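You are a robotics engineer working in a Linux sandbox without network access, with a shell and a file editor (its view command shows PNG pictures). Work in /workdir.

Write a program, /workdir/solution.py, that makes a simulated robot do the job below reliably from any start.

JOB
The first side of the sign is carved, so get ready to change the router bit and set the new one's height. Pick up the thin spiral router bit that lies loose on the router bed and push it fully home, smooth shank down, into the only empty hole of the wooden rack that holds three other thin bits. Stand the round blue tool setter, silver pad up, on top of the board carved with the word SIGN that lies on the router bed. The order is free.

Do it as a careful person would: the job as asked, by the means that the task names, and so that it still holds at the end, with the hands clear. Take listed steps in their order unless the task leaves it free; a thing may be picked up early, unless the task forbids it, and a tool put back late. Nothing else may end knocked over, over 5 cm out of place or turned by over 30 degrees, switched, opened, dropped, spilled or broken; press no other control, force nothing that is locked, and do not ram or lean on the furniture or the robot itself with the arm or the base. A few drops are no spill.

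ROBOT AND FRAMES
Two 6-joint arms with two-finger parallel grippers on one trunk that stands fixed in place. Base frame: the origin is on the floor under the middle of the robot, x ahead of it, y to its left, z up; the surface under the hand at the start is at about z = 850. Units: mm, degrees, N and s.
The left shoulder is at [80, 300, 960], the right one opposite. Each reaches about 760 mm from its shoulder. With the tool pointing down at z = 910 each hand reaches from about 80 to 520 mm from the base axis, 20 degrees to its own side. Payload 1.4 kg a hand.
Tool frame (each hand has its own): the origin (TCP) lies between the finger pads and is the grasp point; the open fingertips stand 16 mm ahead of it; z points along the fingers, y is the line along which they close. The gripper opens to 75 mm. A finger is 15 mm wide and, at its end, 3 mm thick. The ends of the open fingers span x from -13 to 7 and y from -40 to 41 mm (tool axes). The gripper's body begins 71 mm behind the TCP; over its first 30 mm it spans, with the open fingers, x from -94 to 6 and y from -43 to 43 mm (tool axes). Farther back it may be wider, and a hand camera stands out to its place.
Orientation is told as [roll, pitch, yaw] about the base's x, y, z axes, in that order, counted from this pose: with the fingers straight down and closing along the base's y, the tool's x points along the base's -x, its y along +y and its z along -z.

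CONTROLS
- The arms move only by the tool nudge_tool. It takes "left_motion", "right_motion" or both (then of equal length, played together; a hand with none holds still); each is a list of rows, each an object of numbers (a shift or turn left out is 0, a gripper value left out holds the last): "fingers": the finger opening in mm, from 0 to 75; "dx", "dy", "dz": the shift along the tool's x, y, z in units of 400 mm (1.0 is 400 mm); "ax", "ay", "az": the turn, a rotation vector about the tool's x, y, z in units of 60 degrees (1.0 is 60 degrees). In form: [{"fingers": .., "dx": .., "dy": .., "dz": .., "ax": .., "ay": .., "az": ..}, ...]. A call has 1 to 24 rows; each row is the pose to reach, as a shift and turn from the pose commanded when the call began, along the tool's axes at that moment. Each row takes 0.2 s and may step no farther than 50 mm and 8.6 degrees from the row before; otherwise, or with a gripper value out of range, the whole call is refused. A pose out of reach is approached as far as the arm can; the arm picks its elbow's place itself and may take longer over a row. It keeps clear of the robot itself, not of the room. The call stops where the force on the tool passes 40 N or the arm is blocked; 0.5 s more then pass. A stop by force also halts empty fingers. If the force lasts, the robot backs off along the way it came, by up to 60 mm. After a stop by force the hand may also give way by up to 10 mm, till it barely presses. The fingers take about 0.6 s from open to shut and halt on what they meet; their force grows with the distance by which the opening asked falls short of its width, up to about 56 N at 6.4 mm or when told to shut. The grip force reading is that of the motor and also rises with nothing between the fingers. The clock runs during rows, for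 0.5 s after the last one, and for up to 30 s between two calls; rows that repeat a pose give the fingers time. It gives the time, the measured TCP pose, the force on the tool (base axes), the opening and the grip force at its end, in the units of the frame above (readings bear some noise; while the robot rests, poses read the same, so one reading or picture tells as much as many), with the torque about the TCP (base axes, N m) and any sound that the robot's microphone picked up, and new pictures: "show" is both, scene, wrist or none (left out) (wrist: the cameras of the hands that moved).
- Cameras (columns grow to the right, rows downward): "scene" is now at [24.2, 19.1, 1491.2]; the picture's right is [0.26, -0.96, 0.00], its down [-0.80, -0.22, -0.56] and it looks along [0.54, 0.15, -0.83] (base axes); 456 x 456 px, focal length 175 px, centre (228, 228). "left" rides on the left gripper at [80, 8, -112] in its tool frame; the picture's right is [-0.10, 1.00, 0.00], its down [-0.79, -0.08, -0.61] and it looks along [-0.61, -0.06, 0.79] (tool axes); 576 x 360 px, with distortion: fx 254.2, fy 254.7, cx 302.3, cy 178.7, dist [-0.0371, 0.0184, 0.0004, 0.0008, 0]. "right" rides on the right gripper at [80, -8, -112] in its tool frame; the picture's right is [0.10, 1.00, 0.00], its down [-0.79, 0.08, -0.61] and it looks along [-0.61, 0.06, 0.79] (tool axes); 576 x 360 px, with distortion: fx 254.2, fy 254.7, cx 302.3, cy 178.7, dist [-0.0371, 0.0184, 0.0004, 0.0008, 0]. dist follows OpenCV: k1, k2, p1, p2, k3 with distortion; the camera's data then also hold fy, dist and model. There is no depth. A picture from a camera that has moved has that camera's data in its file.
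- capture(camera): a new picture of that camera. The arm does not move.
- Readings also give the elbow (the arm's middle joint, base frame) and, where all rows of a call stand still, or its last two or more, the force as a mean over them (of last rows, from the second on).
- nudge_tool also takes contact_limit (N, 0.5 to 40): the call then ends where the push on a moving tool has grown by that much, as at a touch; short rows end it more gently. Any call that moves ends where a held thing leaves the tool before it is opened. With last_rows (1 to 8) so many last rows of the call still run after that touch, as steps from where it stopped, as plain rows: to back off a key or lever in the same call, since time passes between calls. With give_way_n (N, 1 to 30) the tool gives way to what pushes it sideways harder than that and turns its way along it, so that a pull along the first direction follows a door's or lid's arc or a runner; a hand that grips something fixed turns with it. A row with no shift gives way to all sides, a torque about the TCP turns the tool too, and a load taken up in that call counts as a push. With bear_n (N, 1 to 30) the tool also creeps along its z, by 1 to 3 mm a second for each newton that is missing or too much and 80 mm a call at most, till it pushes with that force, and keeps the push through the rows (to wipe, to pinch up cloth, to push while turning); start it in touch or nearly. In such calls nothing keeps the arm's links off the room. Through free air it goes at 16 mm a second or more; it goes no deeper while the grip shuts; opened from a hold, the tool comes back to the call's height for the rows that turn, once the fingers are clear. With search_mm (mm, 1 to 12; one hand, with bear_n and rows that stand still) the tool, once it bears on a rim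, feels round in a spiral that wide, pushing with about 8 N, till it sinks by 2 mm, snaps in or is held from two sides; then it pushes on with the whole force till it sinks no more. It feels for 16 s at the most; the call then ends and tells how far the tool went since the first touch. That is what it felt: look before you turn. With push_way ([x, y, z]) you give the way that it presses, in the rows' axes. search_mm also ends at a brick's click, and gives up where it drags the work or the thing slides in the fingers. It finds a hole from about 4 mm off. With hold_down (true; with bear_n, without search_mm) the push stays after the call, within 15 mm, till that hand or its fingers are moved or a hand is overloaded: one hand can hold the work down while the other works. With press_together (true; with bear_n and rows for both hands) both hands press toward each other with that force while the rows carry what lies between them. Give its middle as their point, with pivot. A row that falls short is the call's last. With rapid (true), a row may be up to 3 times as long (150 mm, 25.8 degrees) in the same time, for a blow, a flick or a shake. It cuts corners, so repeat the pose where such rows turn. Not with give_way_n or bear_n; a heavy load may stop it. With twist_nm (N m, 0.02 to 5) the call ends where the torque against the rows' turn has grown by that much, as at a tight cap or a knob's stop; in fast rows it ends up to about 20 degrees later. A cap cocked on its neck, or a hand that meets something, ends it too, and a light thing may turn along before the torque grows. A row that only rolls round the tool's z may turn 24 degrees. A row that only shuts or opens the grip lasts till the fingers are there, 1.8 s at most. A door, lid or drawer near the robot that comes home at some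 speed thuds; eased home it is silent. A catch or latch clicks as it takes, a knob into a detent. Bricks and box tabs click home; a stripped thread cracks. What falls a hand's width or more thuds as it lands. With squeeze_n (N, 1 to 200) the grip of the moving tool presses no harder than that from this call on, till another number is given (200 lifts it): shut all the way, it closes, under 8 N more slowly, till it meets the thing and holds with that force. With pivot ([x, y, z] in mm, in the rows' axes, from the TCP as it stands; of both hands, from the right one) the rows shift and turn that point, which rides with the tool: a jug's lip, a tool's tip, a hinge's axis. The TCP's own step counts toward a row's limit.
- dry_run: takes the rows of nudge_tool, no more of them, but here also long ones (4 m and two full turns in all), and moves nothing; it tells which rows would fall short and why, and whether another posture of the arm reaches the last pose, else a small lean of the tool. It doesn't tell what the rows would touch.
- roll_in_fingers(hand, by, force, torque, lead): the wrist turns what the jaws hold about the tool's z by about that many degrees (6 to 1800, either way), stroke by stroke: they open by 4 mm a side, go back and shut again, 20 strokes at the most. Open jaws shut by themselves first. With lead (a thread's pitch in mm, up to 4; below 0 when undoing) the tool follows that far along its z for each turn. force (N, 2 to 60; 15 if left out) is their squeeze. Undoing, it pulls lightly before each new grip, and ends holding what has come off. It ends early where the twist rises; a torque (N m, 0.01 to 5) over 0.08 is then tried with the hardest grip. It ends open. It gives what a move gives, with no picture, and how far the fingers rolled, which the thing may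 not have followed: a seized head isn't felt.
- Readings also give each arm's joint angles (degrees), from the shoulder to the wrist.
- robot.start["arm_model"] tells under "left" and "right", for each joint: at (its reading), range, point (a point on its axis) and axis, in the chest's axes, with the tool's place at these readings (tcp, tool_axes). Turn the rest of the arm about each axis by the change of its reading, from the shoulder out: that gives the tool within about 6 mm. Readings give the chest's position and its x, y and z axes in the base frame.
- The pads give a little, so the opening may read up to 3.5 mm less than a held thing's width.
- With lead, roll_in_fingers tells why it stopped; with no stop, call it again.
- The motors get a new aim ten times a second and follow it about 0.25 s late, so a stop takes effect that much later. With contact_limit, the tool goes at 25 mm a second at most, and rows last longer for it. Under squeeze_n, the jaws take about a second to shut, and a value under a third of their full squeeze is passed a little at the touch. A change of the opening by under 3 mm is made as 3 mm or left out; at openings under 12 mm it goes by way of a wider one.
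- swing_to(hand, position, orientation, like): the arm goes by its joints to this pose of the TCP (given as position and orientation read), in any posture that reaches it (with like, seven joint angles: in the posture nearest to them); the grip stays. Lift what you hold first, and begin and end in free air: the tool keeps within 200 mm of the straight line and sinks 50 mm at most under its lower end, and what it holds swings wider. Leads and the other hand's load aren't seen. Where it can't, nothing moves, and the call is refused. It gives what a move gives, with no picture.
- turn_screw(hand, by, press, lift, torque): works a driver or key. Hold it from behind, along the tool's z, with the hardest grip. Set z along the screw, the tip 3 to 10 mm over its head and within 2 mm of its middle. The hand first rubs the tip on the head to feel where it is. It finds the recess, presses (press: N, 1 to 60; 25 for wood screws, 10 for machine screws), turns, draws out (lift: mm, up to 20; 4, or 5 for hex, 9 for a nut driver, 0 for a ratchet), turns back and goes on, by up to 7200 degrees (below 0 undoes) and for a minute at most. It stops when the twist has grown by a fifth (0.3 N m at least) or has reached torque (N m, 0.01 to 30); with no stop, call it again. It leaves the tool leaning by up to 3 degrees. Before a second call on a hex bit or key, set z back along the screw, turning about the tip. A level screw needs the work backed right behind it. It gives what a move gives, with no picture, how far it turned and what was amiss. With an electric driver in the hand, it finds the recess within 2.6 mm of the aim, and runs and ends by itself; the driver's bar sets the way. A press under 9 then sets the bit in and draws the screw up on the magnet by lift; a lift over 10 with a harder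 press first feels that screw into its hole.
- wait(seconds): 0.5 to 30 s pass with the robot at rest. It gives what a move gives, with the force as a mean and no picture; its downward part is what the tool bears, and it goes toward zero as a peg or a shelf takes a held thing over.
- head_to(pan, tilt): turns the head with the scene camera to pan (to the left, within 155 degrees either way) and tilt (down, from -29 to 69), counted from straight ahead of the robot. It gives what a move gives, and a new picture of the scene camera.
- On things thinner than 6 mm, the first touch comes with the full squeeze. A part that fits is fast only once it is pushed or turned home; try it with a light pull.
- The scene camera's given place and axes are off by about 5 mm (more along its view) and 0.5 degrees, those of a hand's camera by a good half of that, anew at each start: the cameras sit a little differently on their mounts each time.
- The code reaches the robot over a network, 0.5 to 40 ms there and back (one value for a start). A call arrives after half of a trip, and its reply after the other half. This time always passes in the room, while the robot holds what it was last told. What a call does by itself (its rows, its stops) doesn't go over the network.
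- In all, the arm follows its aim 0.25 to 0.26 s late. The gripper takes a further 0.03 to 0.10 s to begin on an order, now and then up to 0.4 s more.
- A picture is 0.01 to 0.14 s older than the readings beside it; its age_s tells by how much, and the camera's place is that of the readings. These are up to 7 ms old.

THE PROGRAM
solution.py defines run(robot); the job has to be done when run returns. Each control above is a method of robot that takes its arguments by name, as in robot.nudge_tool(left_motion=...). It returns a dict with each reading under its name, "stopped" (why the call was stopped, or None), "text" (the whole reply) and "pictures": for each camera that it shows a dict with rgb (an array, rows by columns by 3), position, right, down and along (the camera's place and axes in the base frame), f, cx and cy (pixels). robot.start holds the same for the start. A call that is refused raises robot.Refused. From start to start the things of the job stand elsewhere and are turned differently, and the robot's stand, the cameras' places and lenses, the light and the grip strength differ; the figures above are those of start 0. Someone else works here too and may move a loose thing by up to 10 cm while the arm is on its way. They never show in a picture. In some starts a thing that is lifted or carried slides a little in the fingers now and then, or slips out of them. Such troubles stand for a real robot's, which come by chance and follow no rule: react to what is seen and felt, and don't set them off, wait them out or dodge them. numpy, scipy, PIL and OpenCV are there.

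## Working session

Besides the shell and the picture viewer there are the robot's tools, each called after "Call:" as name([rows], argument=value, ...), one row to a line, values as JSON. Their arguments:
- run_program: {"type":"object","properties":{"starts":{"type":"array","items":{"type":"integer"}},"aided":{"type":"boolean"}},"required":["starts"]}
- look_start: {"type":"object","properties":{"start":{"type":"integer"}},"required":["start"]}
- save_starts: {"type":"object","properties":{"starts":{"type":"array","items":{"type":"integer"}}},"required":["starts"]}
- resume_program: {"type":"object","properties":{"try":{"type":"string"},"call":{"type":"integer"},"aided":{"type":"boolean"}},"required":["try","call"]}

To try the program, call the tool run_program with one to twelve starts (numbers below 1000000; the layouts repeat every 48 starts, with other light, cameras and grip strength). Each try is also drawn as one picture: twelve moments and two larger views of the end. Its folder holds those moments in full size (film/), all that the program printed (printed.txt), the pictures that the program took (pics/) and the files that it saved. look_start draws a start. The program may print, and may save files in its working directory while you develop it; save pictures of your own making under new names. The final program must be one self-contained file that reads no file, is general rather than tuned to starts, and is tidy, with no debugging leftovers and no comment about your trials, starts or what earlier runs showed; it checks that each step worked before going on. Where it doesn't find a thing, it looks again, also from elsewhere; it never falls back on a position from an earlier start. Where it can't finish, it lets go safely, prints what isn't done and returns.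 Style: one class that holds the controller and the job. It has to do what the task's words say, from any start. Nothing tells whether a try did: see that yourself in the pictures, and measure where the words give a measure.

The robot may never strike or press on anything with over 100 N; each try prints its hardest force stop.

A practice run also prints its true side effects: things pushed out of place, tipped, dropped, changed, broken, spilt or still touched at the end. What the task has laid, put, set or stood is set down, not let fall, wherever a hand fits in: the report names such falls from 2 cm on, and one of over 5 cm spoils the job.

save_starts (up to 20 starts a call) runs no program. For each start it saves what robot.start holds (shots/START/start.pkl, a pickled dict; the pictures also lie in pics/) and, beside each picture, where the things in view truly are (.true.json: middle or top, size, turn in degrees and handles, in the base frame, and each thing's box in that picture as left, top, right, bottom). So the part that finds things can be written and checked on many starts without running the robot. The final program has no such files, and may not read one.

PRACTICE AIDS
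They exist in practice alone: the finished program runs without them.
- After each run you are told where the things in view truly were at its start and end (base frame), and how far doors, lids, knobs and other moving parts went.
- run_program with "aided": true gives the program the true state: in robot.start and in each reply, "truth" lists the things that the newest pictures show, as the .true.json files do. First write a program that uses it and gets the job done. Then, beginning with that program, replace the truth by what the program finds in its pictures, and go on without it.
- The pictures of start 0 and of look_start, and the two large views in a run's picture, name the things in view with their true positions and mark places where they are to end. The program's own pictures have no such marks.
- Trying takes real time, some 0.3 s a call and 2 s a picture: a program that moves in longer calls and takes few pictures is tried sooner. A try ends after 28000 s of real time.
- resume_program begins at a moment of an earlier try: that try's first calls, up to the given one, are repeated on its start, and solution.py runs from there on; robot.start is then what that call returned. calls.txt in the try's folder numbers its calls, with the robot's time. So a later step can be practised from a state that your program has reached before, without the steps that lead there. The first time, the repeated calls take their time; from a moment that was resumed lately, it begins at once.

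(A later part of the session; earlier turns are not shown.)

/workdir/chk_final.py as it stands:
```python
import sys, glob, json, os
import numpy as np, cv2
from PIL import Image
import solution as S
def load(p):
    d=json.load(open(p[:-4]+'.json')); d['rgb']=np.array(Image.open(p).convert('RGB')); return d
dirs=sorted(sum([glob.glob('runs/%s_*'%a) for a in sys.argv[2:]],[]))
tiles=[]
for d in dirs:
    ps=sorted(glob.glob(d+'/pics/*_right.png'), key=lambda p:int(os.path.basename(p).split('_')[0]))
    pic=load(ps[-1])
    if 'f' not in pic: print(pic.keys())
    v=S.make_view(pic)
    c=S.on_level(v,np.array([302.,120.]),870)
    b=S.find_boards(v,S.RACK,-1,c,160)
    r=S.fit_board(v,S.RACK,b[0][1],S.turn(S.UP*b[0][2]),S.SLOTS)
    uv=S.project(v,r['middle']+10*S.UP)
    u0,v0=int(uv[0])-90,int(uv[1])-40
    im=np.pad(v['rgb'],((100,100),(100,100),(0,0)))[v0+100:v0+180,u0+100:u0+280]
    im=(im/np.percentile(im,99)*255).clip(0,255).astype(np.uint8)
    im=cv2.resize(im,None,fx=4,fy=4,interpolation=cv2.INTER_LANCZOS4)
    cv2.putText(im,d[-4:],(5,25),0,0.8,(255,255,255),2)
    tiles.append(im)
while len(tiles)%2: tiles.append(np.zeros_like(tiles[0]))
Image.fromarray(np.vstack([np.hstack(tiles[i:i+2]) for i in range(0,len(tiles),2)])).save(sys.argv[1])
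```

Call:
run_program(starts=[1026,1027,1028,1029,1030,1031,1032,1033,1034,1035,1036,1037])

```text
start 1026: the program ran to its end; ended at 447 s after 395 calls; force stops 0; side effects: none; picture: runs/058_start1026/film.png
truly, at the start (base frame, mm): spiral router bit middle [519.0, -230.0, 852.0], turned 90.0 degrees; front bit rack hole top [530.0, -328.0, 854.0], turned 180.0 degrees; tool setter middle [508.0, 56.0, 858.0], turned 76.0 degrees; carved sign middle [473.0, 313.0, 856.0], turned 58.0 degrees; bit rack middle [530.0, -370.0, 860.0], turned 180.0 degrees; tool setter pad middle [508.0, 56.0, 868.0], slid to -0.0 (shut 0.0, open 3.0); pin block middle [705.0, -175.0, 860.0], turned -90.0 degrees; forward jog key middle [670.0, -503.0, 903.0], slid to -0.0 (shut 0.0, open 3.0); collet spanner middle [723.0, -398.0, 852.0], turned 0.0 degrees; left jog key middle [695.0, -476.0, 903.0], slid to -0.0 (shut 0.0, open 3.0); wing nut middle [709.0, 121.0, 876.0], turned -90.0 degrees; hold-down clamp middle [711.0, 121.0, 860.0], turned 91.0 degrees; clamp bolt middle [709.0, 121.0, 863.0], turned -90.0 degrees; down jog key middle [666.0, -558.0, 903.0], slid to -0.0 (shut 0.0, open 3.0); right jog key middle [695.0, -530.0, 903.0], slid to -0.0 (shut 0.0, open 3.0); back jog key middle [720.0, -503.0, 903.0], slid to -0.0 (shut 0.0, open 3.0)
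truly, at the end (base frame, mm): spiral router bit middle [531.0, -329.0, 873.0], turned 177.0 degrees; front bit rack hole top [530.0, -329.0, 854.0], turned -180.0 degrees; tool setter middle [484.0, 308.0, 870.0], turned 101.0 degrees; carved sign middle [473.0, 313.0, 856.0], turned 58.0 degrees; engraving router bit middle [530.0, -357.0, 873.0], turned -180.0 degrees; ball-nose router bit middle [530.0, -385.0, 873.0], turned -180.0 degrees; tool setter pad middle [484.0, 308.0, 880.0], slid to -0.0 (shut 0.0, open 3.0); fine router bit middle [530.0, -413.0, 873.0], turned -180.0 degrees; bit rack middle [530.0, -371.0, 860.0], turned -180.0 degrees; left jog key middle [695.0, -476.0, 903.0], slid to -0.0 (shut 0.0, open 3.0); down jog key middle [666.0, -558.0, 903.0], slid to -0.0 (shut 0.0, open 3.0); collet spanner middle [723.0, -398.0, 852.0], turned 0.0 degrees; locating pin middle [660.0, -175.0, 876.0], turned -90.0 degrees; locating pin middle [690.0, -175.0, 876.0], turned -90.0 degrees; home key middle [749.0, -503.0, 903.0], slid to -0.0 (shut 0.0, open 3.0); pin block middle [705.0, -175.0, 860.0], turned -90.0 degrees
truly, parts that move: tool setter pad slides from 0 (shut) to 3 (open) mm: -0 at the start, -0 to 1.7 on the way, -0 at the end; forward jog key slides from 0 (shut) to 3 (open) mm: -0 at the start, -0 to -0 on the way, -0 at the end; left jog key slides from 0 (shut) to 3 (open) mm: -0 at the start, -0 to -0 on the way, -0 at the end; down jog key slides from 0 (shut) to 3 (open) mm: -0 at the start, -0 to -0 on the way, -0 at the end; right jog key slides from 0 (shut) to 3 (open) mm: -0 at the start, -0 to -0 on the way, -0 at the end; back jog key slides from 0 (shut) to 3 (open) mm: -0 at the start, -0 to -0 on the way, -0 at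 the end; home key slides from 0 (shut) to 3 (open) mm: -0 at the start, -0 to -0 on the way, -0 at the end; up jog key slides from 0 (shut) to 3 (open) mm: -0 at the start, -0 to -0 on the way, -0 at the end

start 1027: the program ran to its end; ended at 328 s after 299 calls; force stops 0; side effects: none; picture: runs/058_start1027/film.png
truly, at the start (base frame, mm): spiral router bit middle [469.0, -180.0, 852.0], turned 90.0 degrees; front bit rack hole top [480.0, -278.0, 854.0], turned 180.0 degrees; tool setter middle [476.0, 45.0, 858.0], turned 101.0 degrees; carved sign middle [433.0, 386.0, 856.0], turned -175.0 degrees; engraving router bit middle [480.0, -306.0, 873.0], turned 180.0 degrees; bit rack middle [480.0, -320.0, 860.0], turned 180.0 degrees; ball-nose router bit middle [480.0, -334.0, 873.0], turned 180.0 degrees; forward jog key middle [620.0, -453.0, 903.0], slid to -0.0 (shut 0.0, open 3.0); tool setter pad middle [476.0, 45.0, 868.0], slid to -0.0 (shut 0.0, open 3.0); locating pin middle [610.0, -125.0, 876.0], turned -90.0 degrees; collet spanner middle [673.0, -348.0, 852.0], turned 0.0 degrees; hold-down clamp middle [661.0, 171.0, 860.0], turned 91.0 degrees; locating pin middle [640.0, -125.0, 876.0], turned -90.0 degrees; down jog key middle [616.0, -508.0, 903.0], slid to -0.0 (shut 0.0, open 3.0); pin block middle [655.0, -125.0, 860.0], turned -90.0 degrees; locating pin middle [670.0, -125.0, 876.0], turned -90.0 degrees
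truly, at the end (base frame, mm): spiral router bit middle [478.0, -280.0, 873.0], turned -179.0 degrees; front bit rack hole top [478.0, -280.0, 854.0], turned -178.0 degrees; tool setter middle [429.0, 399.0, 870.0], turned 149.0 degrees; carved sign middle [433.0, 386.0, 856.0], turned -175.0 degrees; engraving router bit middle [479.0, -308.0, 873.0], turned -178.0 degrees; ball-nose router bit middle [479.0, -336.0, 873.0], turned -178.0 degrees; tool setter pad middle [429.0, 399.0, 880.0], slid to -0.0 (shut 0.0, open 3.0); bit rack middle [479.0, -322.0, 860.0], turned -178.0 degrees; fine router bit middle [480.0, -364.0, 873.0], turned -178.0 degrees; forward jog key middle [620.0, -453.0, 903.0], slid to -0.0 (shut 0.0, open 3.0); collet spanner middle [673.0, -348.0, 852.0], turned 0.0 degrees; down jog key middle [616.0, -508.0, 903.0], slid to -0.0 (shut 0.0, open 3.0); right jog key middle [645.0, -480.0, 903.0], slid to -0.0 (shut 0.0, open 3.0); pin block middle [655.0, -125.0, 860.0], turned -90.0 degrees; up jog key middle [672.0, -508.0, 903.0], slid to -0.0 (shut 0.0, open 3.0); program dial middle [635.0, -565.0, 909.0], turned to 180.0 degrees (shut 0.0, open 180.0)
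truly, parts that move: forward jog key slides from 0 (shut) to 3 (open) mm: -0 at the start, -0 to -0 on the way, -0 at the end; tool setter pad slides from 0 (shut) to 3 (open) mm: -0 at the start, -0 to -0 on the way, -0 at the end; down jog key slides from 0 (shut) to 3 (open) mm: -0 at the start, -0 to -0 on the way, -0 at the end; program dial turns from 0 (shut) to 180 (open) degrees: 180 at the start, 180 to 180 on the way, 180 at the end; home key slides from 0 (shut) to 3 (open) mm: -0 at the start, -0 to -0 on the way, -0 at the end; left jog key slides from 0 (shut) to 3 (open) mm: -0 at the start, -0 to -0 on the way, -0 at the end; back jog key slides from 0 (shut) to 3 (open) mm: -0 at the start, -0 to -0 on the way, -0 at the end; right jog key slides from 0 (shut) to 3 (open) mm: -0 at the start, -0 to -0 on the way, -0 at the end

start 1028: the program ran to its end; ended at 671 s after 628 calls; force stops 0; side effects: none; picture: runs/058_start1028/film.png
truly, at the start (base frame, mm): front bit rack hole top [530.0, -278.0, 854.0], turned 180.0 degrees; tool setter middle [468.0, 111.0, 858.0], turned 47.0 degrees; carved sign middle [544.0, 379.0, 856.0], turned -114.0 degrees; bit rack middle [530.0, -320.0, 860.0], turned 180.0 degrees; tool setter pad middle [468.0, 111.0, 868.0], slid to -0.0 (shut 0.0, open 3.0); locating pin middle [660.0, -125.0, 876.0], turned -90.0 degrees; collet spanner middle [723.0, -348.0, 852.0], turned 0.0 degrees; hold-down clamp middle [711.0, 171.0, 860.0], turned 91.0 degrees; pin block middle [705.0, -125.0, 860.0], turned -90.0 degrees; marker pen middle [794.0, -228.0, 859.0], turned -84.0 degrees
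truly, at the end (base frame, mm): spiral router bit middle [531.0, -280.0, 873.0], turned -134.0 degrees; front bit rack hole top [531.0, -280.0, 854.0], turned 180.0 degrees; tool setter middle [535.0, 373.0, 870.0], turned 73.0 degrees; carved sign middle [544.0, 379.0, 856.0], turned -114.0 degrees; engraving router bit middle [531.0, -308.0, 873.0], turned 180.0 degrees; ball-nose router bit middle [531.0, -336.0, 873.0], turned 180.0 degrees; fine router bit middle [531.0, -364.0, 873.0], turned 180.0 degrees; bit rack middle [531.0, -322.0, 860.0], turned 180.0 degrees; tool setter pad middle [535.0, 373.0, 880.0], slid to -0.0 (shut 0.0, open 3.0); forward jog key middle [670.0, -453.0, 903.0], slid to -0.0 (shut 0.0, open 3.0); down jog key middle [666.0, -508.0, 903.0], slid to -0.0 (shut 0.0, open 3.0); right jog key middle [695.0, -480.0, 903.0], slid to -0.0 (shut 0.0, open 3.0); collet spanner middle [723.0, -348.0, 852.0], turned 0.0 degrees; back jog key middle [720.0, -453.0, 903.0], slid to -0.0 (shut 0.0, open 3.0); up jog key middle [722.0, -508.0, 903.0], slid to -0.0 (shut 0.0, open 3.0); pin block middle [705.0, -125.0, 860.0], turned -90.0 degrees
truly, parts that move: tool setter pad slides from 0 (shut) to 3 (open) mm: -0 at the start, -0 to -0 on the way, -0 at the end; program dial turns from 0 (shut) to 180 (open) degrees: 180 at the start, 180 to 180 on the way, 180 at the end; pause key slides from 0 (shut) to 3 (open) mm: -0 at the start, -0 to -0 on the way, -0 at the end; start key slides from 0 (shut) to 3 (open) mm: -0 at the start, -0 to -0 on the way, -0 at the end; power switch turns from 0 (shut) to 90 (open) degrees: 0 at the start, 0 to 0 on the way, 0 at the end; emergency stop button slides from 0 (shut) to 8 (open) mm: 0 at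 the start, 0 to 0 on the way, 0 at the end; down jog key slides from 0 (shut) to 3 (open) mm: -0 at the start, -0 to -0 on the way, -0 at the end; left jog key slides from 0 (shut) to 3 (open) mm: -0 at the start, -0 to -0 on the way, -0 at the end

start 1029: the program ran to its end; ended at 358 s after 315 calls; force stops 0; side effects: none; picture: runs/058_start1029/film.png
truly, at the start (base frame, mm): front bit rack hole top [530.0, -228.0, 854.0], turned 180.0 degrees; tool setter middle [527.0, 171.0, 858.0], turned -106.0 degrees; carved sign middle [605.0, 393.0, 856.0], turned 90.0 degrees; ball-nose router bit middle [530.0, -284.0, 873.0], turned 180.0 degrees; bit rack middle [530.0, -270.0, 860.0], turned 180.0 degrees; engraving router bit middle [530.0, -256.0, 873.0], turned 180.0 degrees; tool setter pad middle [527.0, 171.0, 868.0], slid to -0.0 (shut 0.0, open 3.0); down jog key middle [666.0, -458.0, 903.0], slid to -0.0 (shut 0.0, open 3.0); hold-down clamp middle [711.0, 221.0, 860.0], turned 91.0 degrees; right jog key middle [695.0, -430.0, 903.0], slid to -0.0 (shut 0.0, open 3.0); collet spanner middle [723.0, -298.0, 852.0], turned 0.0 degrees; locating pin middle [660.0, -75.0, 876.0], turned -90.0 degrees; program dial middle [685.0, -515.0, 909.0], turned to 180.0 degrees (shut 0.0, open 180.0); locating pin middle [690.0, -75.0, 876.0], turned -90.0 degrees; pin block middle [705.0, -75.0, 860.0], turned -90.0 degrees; locating pin middle [720.0, -75.0, 876.0], turned -90.0 degrees
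truly, at the end (base frame, mm): spiral router bit middle [529.0, -229.0, 873.0], turned -83.0 degrees; front bit rack hole top [528.0, -229.0, 854.0], turned -179.0 degrees; tool setter middle [624.0, 396.0, 870.0], turned -88.0 degrees; carved sign middle [605.0, 393.0, 856.0], turned 90.0 degrees; engraving router bit middle [529.0, -257.0, 873.0], turned -179.0 degrees; ball-nose router bit middle [529.0, -285.0, 873.0], turned -179.0 degrees; fine router bit middle [530.0, -313.0, 873.0], turned -179.0 degrees; bit rack middle [529.0, -271.0, 860.0], turned -179.0 degrees; tool setter pad middle [624.0, 396.0, 880.0], slid to -0.0 (shut 0.0, open 3.0); forward jog key middle [670.0, -403.0, 903.0], slid to -0.0 (shut 0.0, open 3.0); down jog key middle [666.0, -458.0, 903.0], slid to -0.0 (shut 0.0, open 3.0); right jog key middle [695.0, -430.0, 903.0], slid to -0.0 (shut 0.0, open 3.0); collet spanner middle [723.0, -298.0, 852.0], turned 0.0 degrees; wing nut middle [709.0, 221.0, 876.0], turned -90.0 degrees; locating pin middle [660.0, -75.0, 876.0], turned -90.0 degrees; hold-down clamp middle [711.0, 221.0, 860.0], turned 91.0 degrees
truly, parts that move: tool setter pad slides from 0 (shut) to 3 (open) mm: -0 at the start, -0 to -0 on the way, -0 at the end; down jog key slides from 0 (shut) to 3 (open) mm: -0 at the start, -0 to -0 on the way, -0 at the end; right jog key slides from 0 (shut) to 3 (open) mm: -0 at the start, -0 to -0 on the way, -0 at the end; program dial turns from 0 (shut) to 180 (open) degrees: 180 at the start, 180 to 180 on the way, 180 at the end; power switch turns from 0 (shut) to 90 (open) degrees: 0 at the start, 0 to 0 on the way, 0 at the end; home key slides from 0 (shut) to 3 (open) mm: -0 at the start, -0 to -0 on the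 way, -0 at the end; forward jog key slides from 0 (shut) to 3 (open) mm: -0 at the start, -0 to -0 on the way, -0 at the end; up jog key slides from 0 (shut) to 3 (open) mm: -0 at the start, -0 to -0 on the way, -0 at the end

start 1030: the program ran to its end; ended at 270 s after 237 calls; force stops 0; side effects: none; picture: runs/058_start1030/film.png
truly, at the start (base frame, mm): spiral router bit middle [419.0, -230.0, 852.0], turned 90.0 degrees; front bit rack hole top [430.0, -328.0, 854.0], turned 180.0 degrees; tool setter middle [297.0, 151.0, 858.0], turned 78.0 degrees; carved sign middle [453.0, 326.0, 856.0], turned -101.0 degrees; bit rack middle [430.0, -370.0, 860.0], turned 180.0 degrees; ball-nose router bit middle [430.0, -384.0, 873.0], turned 180.0 degrees; fine router bit middle [430.0, -412.0, 873.0], turned 180.0 degrees; tool setter pad middle [297.0, 151.0, 868.0], slid to -0.0 (shut 0.0, open 3.0); locating pin middle [560.0, -175.0, 876.0], turned -90.0 degrees; pin block middle [605.0, -175.0, 860.0], turned -90.0 degrees; collet spanner middle [623.0, -398.0, 852.0], turned 0.0 degrees; left jog key middle [595.0, -476.0, 903.0], slid to -0.0 (shut 0.0, open 3.0); forward jog key middle [570.0, -503.0, 903.0], slid to -0.0 (shut 0.0, open 3.0); wing nut middle [609.0, 121.0, 876.0], turned -90.0 degrees; hold-down clamp middle [611.0, 121.0, 860.0], turned 91.0 degrees; clamp bolt middle [609.0, 121.0, 863.0], turned -90.0 degrees
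truly, at the end (base frame, mm): spiral router bit middle [431.0, -328.0, 873.0], turned 174.0 degrees; front bit rack hole top [431.0, -328.0, 854.0], turned 180.0 degrees; tool setter middle [444.0, 331.0, 870.0], turned 121.0 degrees; carved sign middle [453.0, 326.0, 856.0], turned -101.0 degrees; engraving router bit middle [430.0, -356.0, 873.0], turned 180.0 degrees; ball-nose router bit middle [430.0, -384.0, 873.0], turned 180.0 degrees; tool setter pad middle [444.0, 331.0, 880.0], slid to -0.0 (shut 0.0, open 3.0); fine router bit middle [430.0, -412.0, 873.0], turned 180.0 degrees; bit rack middle [430.0, -370.0, 860.0], turned 180.0 degrees; left jog key middle [595.0, -476.0, 903.0], slid to -0.0 (shut 0.0, open 3.0); collet spanner middle [623.0, -398.0, 852.0], turned 0.0 degrees; back jog key middle [620.0, -503.0, 903.0], slid to -0.0 (shut 0.0, open 3.0); locating pin middle [560.0, -175.0, 876.0], turned -90.0 degrees; locating pin middle [590.0, -175.0, 876.0], turned -90.0 degrees; home key middle [649.0, -503.0, 903.0], slid to -0.0 (shut 0.0, open 3.0); pin block middle [605.0, -175.0, 860.0], turned -90.0 degrees
truly, parts that move: tool setter pad slides from 0 (shut) to 3 (open) mm: -0 at the start, -0 to -0 on the way, -0 at the end; left jog key slides from 0 (shut) to 3 (open) mm: -0 at the start, -0 to -0 on the way, -0 at the end; forward jog key slides from 0 (shut) to 3 (open) mm: -0 at the start, -0 to -0 on the way, -0 at the end; back jog key slides from 0 (shut) to 3 (open) mm: -0 at the start, -0 to -0 on the way, -0 at the end; right jog key slides from 0 (shut) to 3 (open) mm: -0 at the start, -0 to -0 on the way, -0 at the end; down jog key slides from 0 (shut) to 3 (open) mm: -0 at the start, -0 to -0 on the way, -0 at the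 end; program dial turns from 0 (shut) to 180 (open) degrees: 180 at the start, 180 to 180 on the way, 180 at the end; home key slides from 0 (shut) to 3 (open) mm: -0 at the start, -0 to -0 on the way, -0 at the end

start 1031: the program ran to its end; ended at 343 s after 295 calls; force stops 0; side effects: none; picture: runs/058_start1031/film.png
truly, at the start (base frame, mm): front bit rack hole top [480.0, -328.0, 854.0], turned 180.0 degrees; tool setter middle [472.0, -2.0, 858.0], turned -61.0 degrees; carved sign middle [556.0, 287.0, 856.0], turned 104.0 degrees; bit rack middle [480.0, -370.0, 860.0], turned 180.0 degrees; pin block middle [655.0, -175.0, 860.0], turned -90.0 degrees; forward jog key middle [620.0, -503.0, 903.0], slid to -0.0 (shut 0.0, open 3.0); tool setter pad middle [472.0, -2.0, 868.0], slid to -0.0 (shut 0.0, open 3.0); left jog key middle [645.0, -476.0, 903.0], slid to -0.0 (shut 0.0, open 3.0); wing nut middle [659.0, 121.0, 876.0], turned -90.0 degrees; hold-down clamp middle [661.0, 121.0, 860.0], turned 91.0 degrees; clamp bolt middle [659.0, 121.0, 863.0], turned -90.0 degrees; down jog key middle [616.0, -558.0, 903.0], slid to -0.0 (shut 0.0, open 3.0); right jog key middle [645.0, -530.0, 903.0], slid to -0.0 (shut 0.0, open 3.0); back jog key middle [670.0, -503.0, 903.0], slid to -0.0 (shut 0.0, open 3.0); marker pen middle [744.0, -278.0, 859.0], turned -84.0 degrees; home key middle [699.0, -503.0, 903.0], slid to -0.0 (shut 0.0, open 3.0)
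truly, at the end (base frame, mm): spiral router bit middle [483.0, -328.0, 873.0], turned 178.0 degrees; front bit rack hole top [483.0, -328.0, 854.0], turned 179.0 degrees; tool setter middle [571.0, 289.0, 870.0], turned -14.0 degrees; carved sign middle [556.0, 287.0, 856.0], turned 103.0 degrees; engraving router bit middle [482.0, -356.0, 873.0], turned 179.0 degrees; ball-nose router bit middle [482.0, -384.0, 873.0], turned 179.0 degrees; fine router bit middle [481.0, -412.0, 873.0], turned 179.0 degrees; bit rack middle [482.0, -370.0, 860.0], turned 179.0 degrees; tool setter pad middle [571.0, 289.0, 880.0], slid to -0.0 (shut 0.0, open 3.0); left jog key middle [645.0, -476.0, 903.0], slid to -0.0 (shut 0.0, open 3.0); down jog key middle [616.0, -558.0, 903.0], slid to -0.0 (shut 0.0, open 3.0); collet spanner middle [673.0, -398.0, 852.0], turned 0.0 degrees; wing nut middle [659.0, 121.0, 876.0], turned -90.0 degrees; locating pin middle [610.0, -175.0, 876.0], turned -90.0 degrees; hold-down clamp middle [661.0, 121.0, 860.0], turned 91.0 degrees; home key middle [699.0, -503.0, 903.0], slid to -0.0 (shut 0.0, open 3.0)
truly, parts that move: forward jog key slides from 0 (shut) to 3 (open) mm: -0 at the start, -0 to -0 on the way, -0 at the end; tool setter pad slides from 0 (shut) to 3 (open) mm: -0 at the start, -0 to -0 on the way, -0 at the end; left jog key slides from 0 (shut) to 3 (open) mm: -0 at the start, -0 to -0 on the way, -0 at the end; down jog key slides from 0 (shut) to 3 (open) mm: -0 at the start, -0 to -0 on the way, -0 at the end; right jog key slides from 0 (shut) to 3 (open) mm: -0 at the start, -0 to -0 on the way, -0 at the end; back jog key slides from 0 (shut) to 3 (open) mm: -0 at the start, -0 to -0 on the way, -0 at the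 end; home key slides from 0 (shut) to 3 (open) mm: -0 at the start, -0 to -0 on the way, -0 at the end; up jog key slides from 0 (shut) to 3 (open) mm: -0 at the start, -0 to -0 on the way, -0 at the end

start 1032: the program ran to its end; ended at 306 s after 274 calls; force stops 0; side effects: none; picture: runs/058_start1032/film.png
truly, at the start (base frame, mm): spiral router bit middle [469.0, -180.0, 852.0], turned 90.0 degrees; front bit rack hole top [480.0, -278.0, 854.0], turned 180.0 degrees; tool setter middle [407.0, 91.0, 858.0], turned -49.0 degrees; carved sign middle [452.0, 420.0, 856.0], turned 102.0 degrees; engraving router bit middle [480.0, -306.0, 873.0], turned 180.0 degrees; bit rack middle [480.0, -320.0, 860.0], turned 180.0 degrees; ball-nose router bit middle [480.0, -334.0, 873.0], turned 180.0 degrees; tool setter pad middle [407.0, 91.0, 868.0], slid to -0.0 (shut 0.0, open 3.0); forward jog key middle [620.0, -453.0, 903.0], slid to -0.0 (shut 0.0, open 3.0); locating pin middle [610.0, -125.0, 876.0], turned -90.0 degrees; collet spanner middle [673.0, -348.0, 852.0], turned 0.0 degrees; hold-down clamp middle [661.0, 171.0, 860.0], turned 91.0 degrees; locating pin middle [640.0, -125.0, 876.0], turned -90.0 degrees; down jog key middle [616.0, -508.0, 903.0], slid to -0.0 (shut 0.0, open 3.0); pin block middle [655.0, -125.0, 860.0], turned -90.0 degrees; locating pin middle [670.0, -125.0, 876.0], turned -90.0 degrees
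truly, at the end (base frame, mm): spiral router bit middle [482.0, -280.0, 873.0], turned -178.0 degrees; front bit rack hole top [481.0, -280.0, 854.0], turned 180.0 degrees; tool setter middle [469.0, 422.0, 870.0], turned 2.0 degrees; carved sign middle [452.0, 420.0, 856.0], turned 102.0 degrees; engraving router bit middle [481.0, -308.0, 873.0], turned 180.0 degrees; ball-nose router bit middle [481.0, -336.0, 873.0], turned 180.0 degrees; fine router bit middle [481.0, -364.0, 873.0], turned 180.0 degrees; bit rack middle [481.0, -322.0, 860.0], turned 180.0 degrees; tool setter pad middle [469.0, 422.0, 880.0], slid to -0.0 (shut 0.0, open 3.0); collet spanner middle [673.0, -348.0, 852.0], turned 0.0 degrees; down jog key middle [616.0, -508.0, 903.0], slid to -0.0 (shut 0.0, open 3.0); locating pin middle [610.0, -125.0, 876.0], turned -90.0 degrees; pin block middle [655.0, -125.0, 860.0], turned -90.0 degrees; program dial middle [635.0, -565.0, 909.0], turned to 180.0 degrees (shut 0.0, open 180.0); marker pen middle [744.0, -228.0, 859.0], turned -84.0 degrees; wing nut middle [659.0, 171.0, 876.0], turned -90.0 degrees
truly, parts that move: tool setter pad slides from 0 (shut) to 3 (open) mm: -0 at the start, -0 to -0 on the way, -0 at the end; forward jog key slides from 0 (shut) to 3 (open) mm: -0 at the start, -0 to -0 on the way, -0 at the end; down jog key slides from 0 (shut) to 3 (open) mm: -0 at the start, -0 to -0 on the way, -0 at the end; program dial turns from 0 (shut) to 180 (open) degrees: 180 at the start, 180 to 180 on the way, 180 at the end; right jog key slides from 0 (shut) to 3 (open) mm: -0 at the start, -0 to -0 on the way, -0 at the end; home key slides from 0 (shut) to 3 (open) mm: -0 at the start, -0 to -0 on the way, -0 at the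 end; up jog key slides from 0 (shut) to 3 (open) mm: -0 at the start, -0 to -0 on the way, -0 at the end; left jog key slides from 0 (shut) to 3 (open) mm: -0 at the start, -0 to -0 on the way, -0 at the end

start 1033: the program ran to its end; ended at 302 s after 266 calls; force stops 0; side effects: none; picture: runs/058_start1033/film.png
truly, at the start (base frame, mm): spiral router bit middle [419.0, -130.0, 852.0], turned 90.0 degrees; front bit rack hole top [430.0, -228.0, 854.0], turned 180.0 degrees; tool setter middle [507.0, 122.0, 858.0], turned 124.0 degrees; carved sign middle [397.0, 431.0, 856.0], turned -154.0 degrees; fine router bit middle [430.0, -312.0, 873.0], turned 180.0 degrees; ball-nose router bit middle [430.0, -284.0, 873.0], turned 180.0 degrees; bit rack middle [430.0, -270.0, 860.0], turned 180.0 degrees; tool setter pad middle [507.0, 122.0, 868.0], slid to -0.0 (shut 0.0, open 3.0); hold-down clamp middle [611.0, 221.0, 860.0], turned 91.0 degrees; down jog key middle [566.0, -458.0, 903.0], slid to -0.0 (shut 0.0, open 3.0); collet spanner middle [623.0, -298.0, 852.0], turned 0.0 degrees; right jog key middle [595.0, -430.0, 903.0], slid to -0.0 (shut 0.0, open 3.0); back jog key middle [620.0, -403.0, 903.0], slid to -0.0 (shut 0.0, open 3.0); home key middle [649.0, -403.0, 903.0], slid to -0.0 (shut 0.0, open 3.0); up jog key middle [622.0, -458.0, 903.0], slid to -0.0 (shut 0.0, open 3.0); locating pin middle [560.0, -75.0, 876.0], turned -90.0 degrees
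truly, at the end (base frame, mm): spiral router bit middle [431.0, -229.0, 873.0], turned 106.0 degrees; front bit rack hole top [430.0, -229.0, 854.0], turned -180.0 degrees; tool setter middle [391.0, 439.0, 870.0], turned 170.0 degrees; carved sign middle [397.0, 431.0, 856.0], turned -154.0 degrees; engraving router bit middle [430.0, -257.0, 873.0], turned -180.0 degrees; ball-nose router bit middle [430.0, -285.0, 873.0], turned -180.0 degrees; tool setter pad middle [391.0, 439.0, 880.0], slid to -0.0 (shut 0.0, open 3.0); fine router bit middle [431.0, -313.0, 873.0], turned -180.0 degrees; bit rack middle [430.0, -271.0, 860.0], turned -180.0 degrees; forward jog key middle [570.0, -403.0, 903.0], slid to -0.0 (shut 0.0, open 3.0); left jog key middle [595.0, -376.0, 903.0], slid to -0.0 (shut 0.0, open 3.0); down jog key middle [566.0, -458.0, 903.0], slid to -0.0 (shut 0.0, open 3.0); right jog key middle [595.0, -430.0, 903.0], slid to -0.0 (shut 0.0, open 3.0); back jog key middle [620.0, -403.0, 903.0], slid to -0.0 (shut 0.0, open 3.0); home key middle [649.0, -403.0, 903.0], slid to -0.0 (shut 0.0, open 3.0); locating pin middle [590.0, -75.0, 876.0], turned -90.0 degrees
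truly, parts that move: tool setter pad slides from 0 (shut) to 3 (open) mm: -0 at the start, -0 to -0 on the way, -0 at the end; down jog key slides from 0 (shut) to 3 (open) mm: -0 at the start, -0 to -0 on the way, -0 at the end; right jog key slides from 0 (shut) to 3 (open) mm: -0 at the start, -0 to -0 on the way, -0 at the end; back jog key slides from 0 (shut) to 3 (open) mm: -0 at the start, -0 to -0 on the way, -0 at the end; home key slides from 0 (shut) to 3 (open) mm: -0 at the start, -0 to -0 on the way, -0 at the end; up jog key slides from 0 (shut) to 3 (open) mm: -0 at the start, -0 to -0 on the way, -0 at the end; program dial turns from 0 (shut) to 180 (open) degrees: 180 at the start, 180 to 180 on the way, 180 at the end; forward jog key slides from 0 (shut) to 3 (open) mm: -0 at the start, -0 to -0 on the way, -0 at the end

start 1034: the program ran to its end; ended at 312 s after 266 calls; force stops 0; side effects: none; picture: runs/058_start1034/film.png
truly, at the start (base frame, mm): spiral router bit middle [469.0, -180.0, 852.0], turned 90.0 degrees; front bit rack hole top [480.0, -278.0, 854.0], turned 180.0 degrees; tool setter middle [573.0, 109.0, 858.0], turned 115.0 degrees; carved sign middle [533.0, 435.0, 856.0], turned -94.0 degrees; engraving router bit middle [480.0, -306.0, 873.0], turned 180.0 degrees; bit rack middle [480.0, -320.0, 860.0], turned 180.0 degrees; ball-nose router bit middle [480.0, -334.0, 873.0], turned 180.0 degrees; tool setter pad middle [573.0, 109.0, 868.0], slid to -0.0 (shut 0.0, open 3.0); forward jog key middle [620.0, -453.0, 903.0], slid to -0.0 (shut 0.0, open 3.0); left jog key middle [645.0, -426.0, 903.0], slid to -0.0 (shut 0.0, open 3.0); locating pin middle [610.0, -125.0, 876.0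], turned -90.0 degrees; collet spanner middle [673.0, -348.0, 852.0], turned 0.0 degrees; hold-down clamp middle [661.0, 171.0, 860.0], turned 91.0 degrees; down jog key middle [616.0, -508.0, 903.0], slid to -0.0 (shut 0.0, open 3.0); locating pin middle [640.0, -125.0, 876.0], turned -90.0 degrees; right jog key middle [645.0, -480.0, 903.0], slid to -0.0 (shut 0.0, open 3.0)
truly, at the end (base frame, mm): spiral router bit middle [482.0, -280.0, 873.0], turned -178.0 degrees; front bit rack hole top [481.0, -280.0, 854.0], turned 180.0 degrees; tool setter middle [522.0, 442.0, 870.0], turned 150.0 degrees; carved sign middle [533.0, 435.0, 856.0], turned -94.0 degrees; engraving router bit middle [481.0, -308.0, 873.0], turned 180.0 degrees; ball-nose router bit middle [481.0, -336.0, 873.0], turned 180.0 degrees; tool setter pad middle [522.0, 442.0, 880.0], slid to -0.0 (shut 0.0, open 3.0); fine router bit middle [481.0, -364.0, 873.0], turned 180.0 degrees; bit rack middle [481.0, -322.0, 860.0], turned 180.0 degrees; down jog key middle [616.0, -508.0, 903.0], slid to -0.0 (shut 0.0, open 3.0); collet spanner middle [673.0, -348.0, 852.0], turned 0.0 degrees; locating pin middle [610.0, -125.0, 876.0], turned -90.0 degrees; pin block middle [655.0, -125.0, 860.0], turned -90.0 degrees; program dial middle [635.0, -565.0, 909.0], turned to 180.0 degrees (shut 0.0, open 180.0); marker pen middle [744.0, -228.0, 859.0], turned -84.0 degrees; wing nut middle [659.0, 171.0, 876.0], turned -90.0 degrees
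truly, parts that move: tool setter pad slides from 0 (shut) to 3 (open) mm: -0 at the start, -0 to -0 on the way, -0 at the end; forward jog key slides from 0 (shut) to 3 (open) mm: -0 at the start, -0 to -0 on the way, -0 at the end; left jog key slides from 0 (shut) to 3 (open) mm: -0 at the start, -0 to -0 on the way, -0 at the end; down jog key slides from 0 (shut) to 3 (open) mm: -0 at the start, -0 to -0 on the way, -0 at the end; right jog key slides from 0 (shut) to 3 (open) mm: -0 at the start, -0 to -0 on the way, -0 at the end; back jog key slides from 0 (shut) to 3 (open) mm: -0 at the start, -0 to -0 on the way, -0 at the end; up jog key slides from 0 (shut) to 3 (open) mm: -0 at the start, -0 to -0 on the way, -0 at the end; program dial turns from 0 (shut) to 180 (open) degrees: 180 at the start, 180 to 180 on the way, 180 at the end

start 1035: the program ran to its end; ended at 326 s after 295 calls; force stops 0; side effects: none; picture: runs/058_start1035/film.png
truly, at the start (base frame, mm): spiral router bit middle [469.0, -180.0, 852.0], turned 90.0 degrees; front bit rack hole top [480.0, -278.0, 854.0], turned 180.0 degrees; tool setter middle [501.0, 85.0, 858.0], turned -166.0 degrees; carved sign middle [499.0, 422.0, 856.0], turned -158.0 degrees; engraving router bit middle [480.0, -306.0, 873.0], turned 180.0 degrees; bit rack middle [480.0, -320.0, 860.0], turned 180.0 degrees; ball-nose router bit middle [480.0, -334.0, 873.0], turned 180.0 degrees; tool setter pad middle [501.0, 85.0, 868.0], slid to -0.0 (shut 0.0, open 3.0); forward jog key middle [620.0, -453.0, 903.0], slid to -0.0 (shut 0.0, open 3.0); locating pin middle [610.0, -125.0, 876.0], turned -90.0 degrees; left jog key middle [645.0, -426.0, 903.0], slid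 to -0.0 (shut 0.0, open 3.0); collet spanner middle [673.0, -348.0, 852.0], turned 0.0 degrees; hold-down clamp middle [661.0, 171.0, 860.0], turned 91.0 degrees; locating pin middle [640.0, -125.0, 876.0], turned -90.0 degrees; down jog key middle [616.0, -508.0, 903.0], slid to -0.0 (shut 0.0, open 3.0); right jog key middle [645.0, -480.0, 903.0], slid to -0.0 (shut 0.0, open 3.0)
truly, at the end (base frame, mm): spiral router bit middle [481.0, -280.0, 873.0], turned -179.0 degrees; front bit rack hole top [481.0, -280.0, 854.0], turned 180.0 degrees; tool setter middle [493.0, 430.0, 870.0], turned -119.0 degrees; carved sign middle [499.0, 422.0, 856.0], turned -158.0 degrees; engraving router bit middle [481.0, -308.0, 873.0], turned 180.0 degrees; ball-nose router bit middle [481.0, -336.0, 873.0], turned 180.0 degrees; fine router bit middle [481.0, -364.0, 873.0], turned 180.0 degrees; bit rack middle [481.0, -322.0, 860.0], turned 180.0 degrees; tool setter pad middle [493.0, 430.0, 880.0], slid to -0.0 (shut 0.0, open 3.0); down jog key middle [616.0, -508.0, 903.0], slid to -0.0 (shut 0.0, open 3.0); collet spanner middle [673.0, -348.0, 852.0], turned 0.0 degrees; locating pin middle [610.0, -125.0, 876.0], turned -90.0 degrees; locating pin middle [640.0, -125.0, 876.0], turned -90.0 degrees; pin block middle [655.0, -125.0, 860.0], turned -90.0 degrees; program dial middle [635.0, -565.0, 909.0], turned to 180.0 degrees (shut 0.0, open 180.0); marker pen middle [744.0, -228.0, 859.0], turned -84.0 degrees
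truly, parts that move: tool setter pad slides from 0 (shut) to 3 (open) mm: -0 at the start, -0 to -0 on the way, -0 at the end; forward jog key slides from 0 (shut) to 3 (open) mm: -0 at the start, -0 to -0 on the way, -0 at the end; left jog key slides from 0 (shut) to 3 (open) mm: -0 at the start, -0 to -0 on the way, -0 at the end; down jog key slides from 0 (shut) to 3 (open) mm: -0 at the start, -0 to -0 on the way, -0 at the end; right jog key slides from 0 (shut) to 3 (open) mm: -0 at the start, -0 to -0 on the way, -0 at the end; back jog key slides from 0 (shut) to 3 (open) mm: -0 at the start, -0 to -0 on the way, -0 at the end; home key slides from 0 (shut) to 3 (open) mm: -0 at the start, -0 to -0 on the way, -0 at the end; program dial turns from 0 (shut) to 180 (open) degrees: 180 at the start, 180 to 180 on the way, 180 at the end

start 1036: the program ran to its end; ended at 270 s after 234 calls; force stops 0; side effects: none; picture: runs/058_start1036/film.png
truly, at the start (base frame, mm): front bit rack hole top [480.0, -328.0, 854.0], turned 180.0 degrees; tool setter middle [479.0, 29.0, 858.0], turned -52.0 degrees; carved sign middle [555.0, 321.0, 856.0], turned -81.0 degrees; bit rack middle [480.0, -370.0, 860.0], turned 180.0 degrees; tool setter pad middle [479.0, 29.0, 868.0], slid to -0.0 (shut 0.0, open 3.0); pin block middle [655.0, -175.0, 860.0], turned -90.0 degrees; forward jog key middle [620.0, -503.0, 903.0], slid to -0.0 (shut 0.0, open 3.0); left jog key middle [645.0, -476.0, 903.0], slid to -0.0 (shut 0.0, open 3.0); wing nut middle [659.0, 121.0, 876.0], turned -90.0 degrees; hold-down clamp middle [661.0, 121.0, 860.0], turned 91.0 degrees; clamp bolt middle [659.0, 121.0, 863.0], turned -90.0 degrees; right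 jog key middle [645.0, -530.0, 903.0], slid to -0.0 (shut 0.0, open 3.0); back jog key middle [670.0, -503.0, 903.0], slid to -0.0 (shut 0.0, open 3.0); marker pen middle [744.0, -278.0, 859.0], turned -84.0 degrees; home key middle [699.0, -503.0, 903.0], slid to -0.0 (shut 0.0, open 3.0); up jog key middle [672.0, -558.0, 903.0], slid to -0.0 (shut 0.0, open 3.0)
truly, at the end (base frame, mm): spiral router bit middle [482.0, -330.0, 873.0], turned -137.0 degrees; front bit rack hole top [481.0, -330.0, 854.0], turned 180.0 degrees; tool setter middle [551.0, 308.0, 870.0], turned -19.0 degrees; carved sign middle [555.0, 321.0, 856.0], turned -81.0 degrees; engraving router bit middle [481.0, -358.0, 873.0], turned 180.0 degrees; ball-nose router bit middle [481.0, -386.0, 873.0], turned 180.0 degrees; fine router bit middle [481.0, -414.0, 873.0], turned 180.0 degrees; bit rack middle [481.0, -372.0, 860.0], turned 180.0 degrees; tool setter pad middle [551.0, 308.0, 880.0], slid to -0.0 (shut 0.0, open 3.0); left jog key middle [645.0, -476.0, 903.0], slid to -0.0 (shut 0.0, open 3.0); down jog key middle [616.0, -558.0, 903.0], slid to -0.0 (shut 0.0, open 3.0); collet spanner middle [673.0, -398.0, 852.0], turned 0.0 degrees; locating pin middle [610.0, -175.0, 876.0], turned -90.0 degrees; wing nut middle [659.0, 121.0, 876.0], turned -90.0 degrees; locating pin middle [640.0, -175.0, 876.0], turned -90.0 degrees; hold-down clamp middle [661.0, 121.0, 860.0], turned 91.0 degrees
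truly, parts that move: tool setter pad slides from 0 (shut) to 3 (open) mm: -0 at the start, -0 to -0 on the way, -0 at the end; forward jog key slides from 0 (shut) to 3 (open) mm: -0 at the start, -0 to -0 on the way, -0 at the end; left jog key slides from 0 (shut) to 3 (open) mm: -0 at the start, -0 to -0 on the way, -0 at the end; right jog key slides from 0 (shut) to 3 (open) mm: -0 at the start, -0 to -0 on the way, -0 at the end; back jog key slides from 0 (shut) to 3 (open) mm: -0 at the start, -0 to -0 on the way, -0 at the end; home key slides from 0 (shut) to 3 (open) mm: -0 at the start, -0 to -0 on the way, -0 at the end; up jog key slides from 0 (shut) to 3 (open) mm: -0 at the start, -0 to -0 on the way, -0 at the end; pause key slides from 0 (shut) to 3 (open) mm: -0 at the start, -0 to -0 on the way, -0 at the end

start 1037: the program ran to its end; ended at 374 s after 343 calls; force stops 1, the hardest at 40 N; side effects: none; picture: runs/058_start1037/film.png
truly, at the start (base frame, mm): spiral router bit middle [469.0, -130.0, 852.0], turned 90.0 degrees; front bit rack hole top [480.0, -228.0, 854.0], turned 180.0 degrees; tool setter middle [500.0, 305.0, 858.0], turned -145.0 degrees; carved sign middle [476.0, 502.0, 856.0], turned 55.0 degrees; ball-nose router bit middle [480.0, -284.0, 873.0], turned 180.0 degrees; fine router bit middle [480.0, -312.0, 873.0], turned 180.0 degrees; bit rack middle [480.0, -270.0, 860.0], turned 180.0 degrees; engraving router bit middle [480.0, -256.0, 873.0], turned 180.0 degrees; tool setter pad middle [500.0, 305.0, 868.0], slid to -0.0 (shut 0.0, open 3.0); down jog key middle [616.0, -458.0, 903.0], slid to -0.0 (shut 0.0, open 3.0); hold-down clamp middle [661.0, 221.0, 860.0],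 turned 91.0 degrees; collet spanner middle [673.0, -298.0, 852.0], turned 0.0 degrees; locating pin middle [610.0, -75.0, 876.0], turned -90.0 degrees; up jog key middle [672.0, -458.0, 903.0], slid to -0.0 (shut 0.0, open 3.0); program dial middle [635.0, -515.0, 909.0], turned to 180.0 degrees (shut 0.0, open 180.0); locating pin middle [640.0, -75.0, 876.0], turned -90.0 degrees
truly, at the end (base frame, mm): spiral router bit middle [483.0, -230.0, 873.0], turned -127.0 degrees; front bit rack hole top [483.0, -230.0, 854.0], turned 179.0 degrees; tool setter middle [489.0, 494.0, 870.0], turned -119.0 degrees; carved sign middle [476.0, 502.0, 856.0], turned 55.0 degrees; engraving router bit middle [482.0, -258.0, 873.0], turned 179.0 degrees; ball-nose router bit middle [482.0, -286.0, 873.0], turned 179.0 degrees; fine router bit middle [482.0, -314.0, 873.0], turned 179.0 degrees; tool setter pad middle [489.0, 494.0, 880.0], slid to -0.0 (shut 0.0, open 3.0); bit rack middle [482.0, -272.0, 860.0], turned 179.0 degrees; forward jog key middle [620.0, -403.0, 903.0], slid to -0.0 (shut 0.0, open 3.0); down jog key middle [616.0, -458.0, 903.0], slid to -0.0 (shut 0.0, open 3.0); right jog key middle [645.0, -430.0, 903.0], slid to -0.0 (shut 0.0, open 3.0); collet spanner middle [673.0, -298.0, 852.0], turned 0.0 degrees; locating pin middle [610.0, -75.0, 876.0], turned -90.0 degrees; up jog key middle [672.0, -458.0, 903.0], slid to -0.0 (shut 0.0, open 3.0); pin block middle [655.0, -75.0, 860.0], turned -90.0 degrees
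truly, parts that move: tool setter pad slides from 0 (shut) to 3 (open) mm: -0 at the start, -0 to -0 on the way, -0 at the end; down jog key slides from 0 (shut) to 3 (open) mm: -0 at the start, -0 to -0 on the way, -0 at the end; up jog key slides from 0 (shut) to 3 (open) mm: -0 at the start, -0 to -0 on the way, -0 at the end; program dial turns from 0 (shut) to 180 (open) degrees: 180 at the start, 180 to 180 on the way, 180 at the end; forward jog key slides from 0 (shut) to 3 (open) mm: -0 at the start, -0 to -0 on the way, -0 at the end; left jog key slides from 0 (shut) to 3 (open) mm: -0 at the start, -0 to -0 on the way, -0 at the end; right jog key slides from 0 (shut) to 3 (open) mm: -0 at the start, -0 to -0 on the way, -0 at the end; back jog key slides from 0 (shut) to 3 (open) mm: -0 at the start, -0 to -0 on the way, -0 at the end
```

```bash
cd /workdir && for d in runs/058_start*; do echo $d scenes $(ls $d/pics/*_scene.png | wc -l) left $(ls $d/pics/*_left.png | wc -l) right $(ls $d/pics/*_right.png | wc -l) printed $(wc -c < $d/printed.txt); done; python3 chk_end.py chk_b.png 058; python3 chk_final.py chk_f.png 058; ls runs/058_start1037; head -5 runs/058_start1037/calls.txt | cut -c1-250; grep -n -i "stop" runs/058_start1037/calls.txt | cut -c1-300
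```

```text
runs/058_start1026 scenes 6 left 20 right 21 printed 0
runs/058_start1027 scenes 3 left 7 right 26 printed 0
runs/058_start1028 scenes 3 left 8 right 43 printed 0
runs/058_start1029 scenes 4 left 11 right 23 printed 0
runs/058_start1030 scenes 3 left 8 right 19 printed 0
runs/058_start1031 scenes 4 left 10 right 22 printed 0
runs/058_start1032 scenes 3 left 9 right 22 printed 0
runs/058_start1033 scenes 3 left 7 right 29 printed 0
runs/058_start1034 scenes 4 left 10 right 20 printed 0
runs/058_start1035 scenes 3 left 10 right 23 printed 0
runs/058_start1036 scenes 3 left 8 right 19 printed 0
runs/058_start1037 scenes 4 left 14 right 21 printed 0
calls.txt
film
film.png
pics
printed.txt
solution.py
1 1.4 s nudge_tool
2 2.9 s nudge_tool
3 5.7 s nudge_tool
4 6.4 s nudge_tool
5 7.7 s nudge_tool
```

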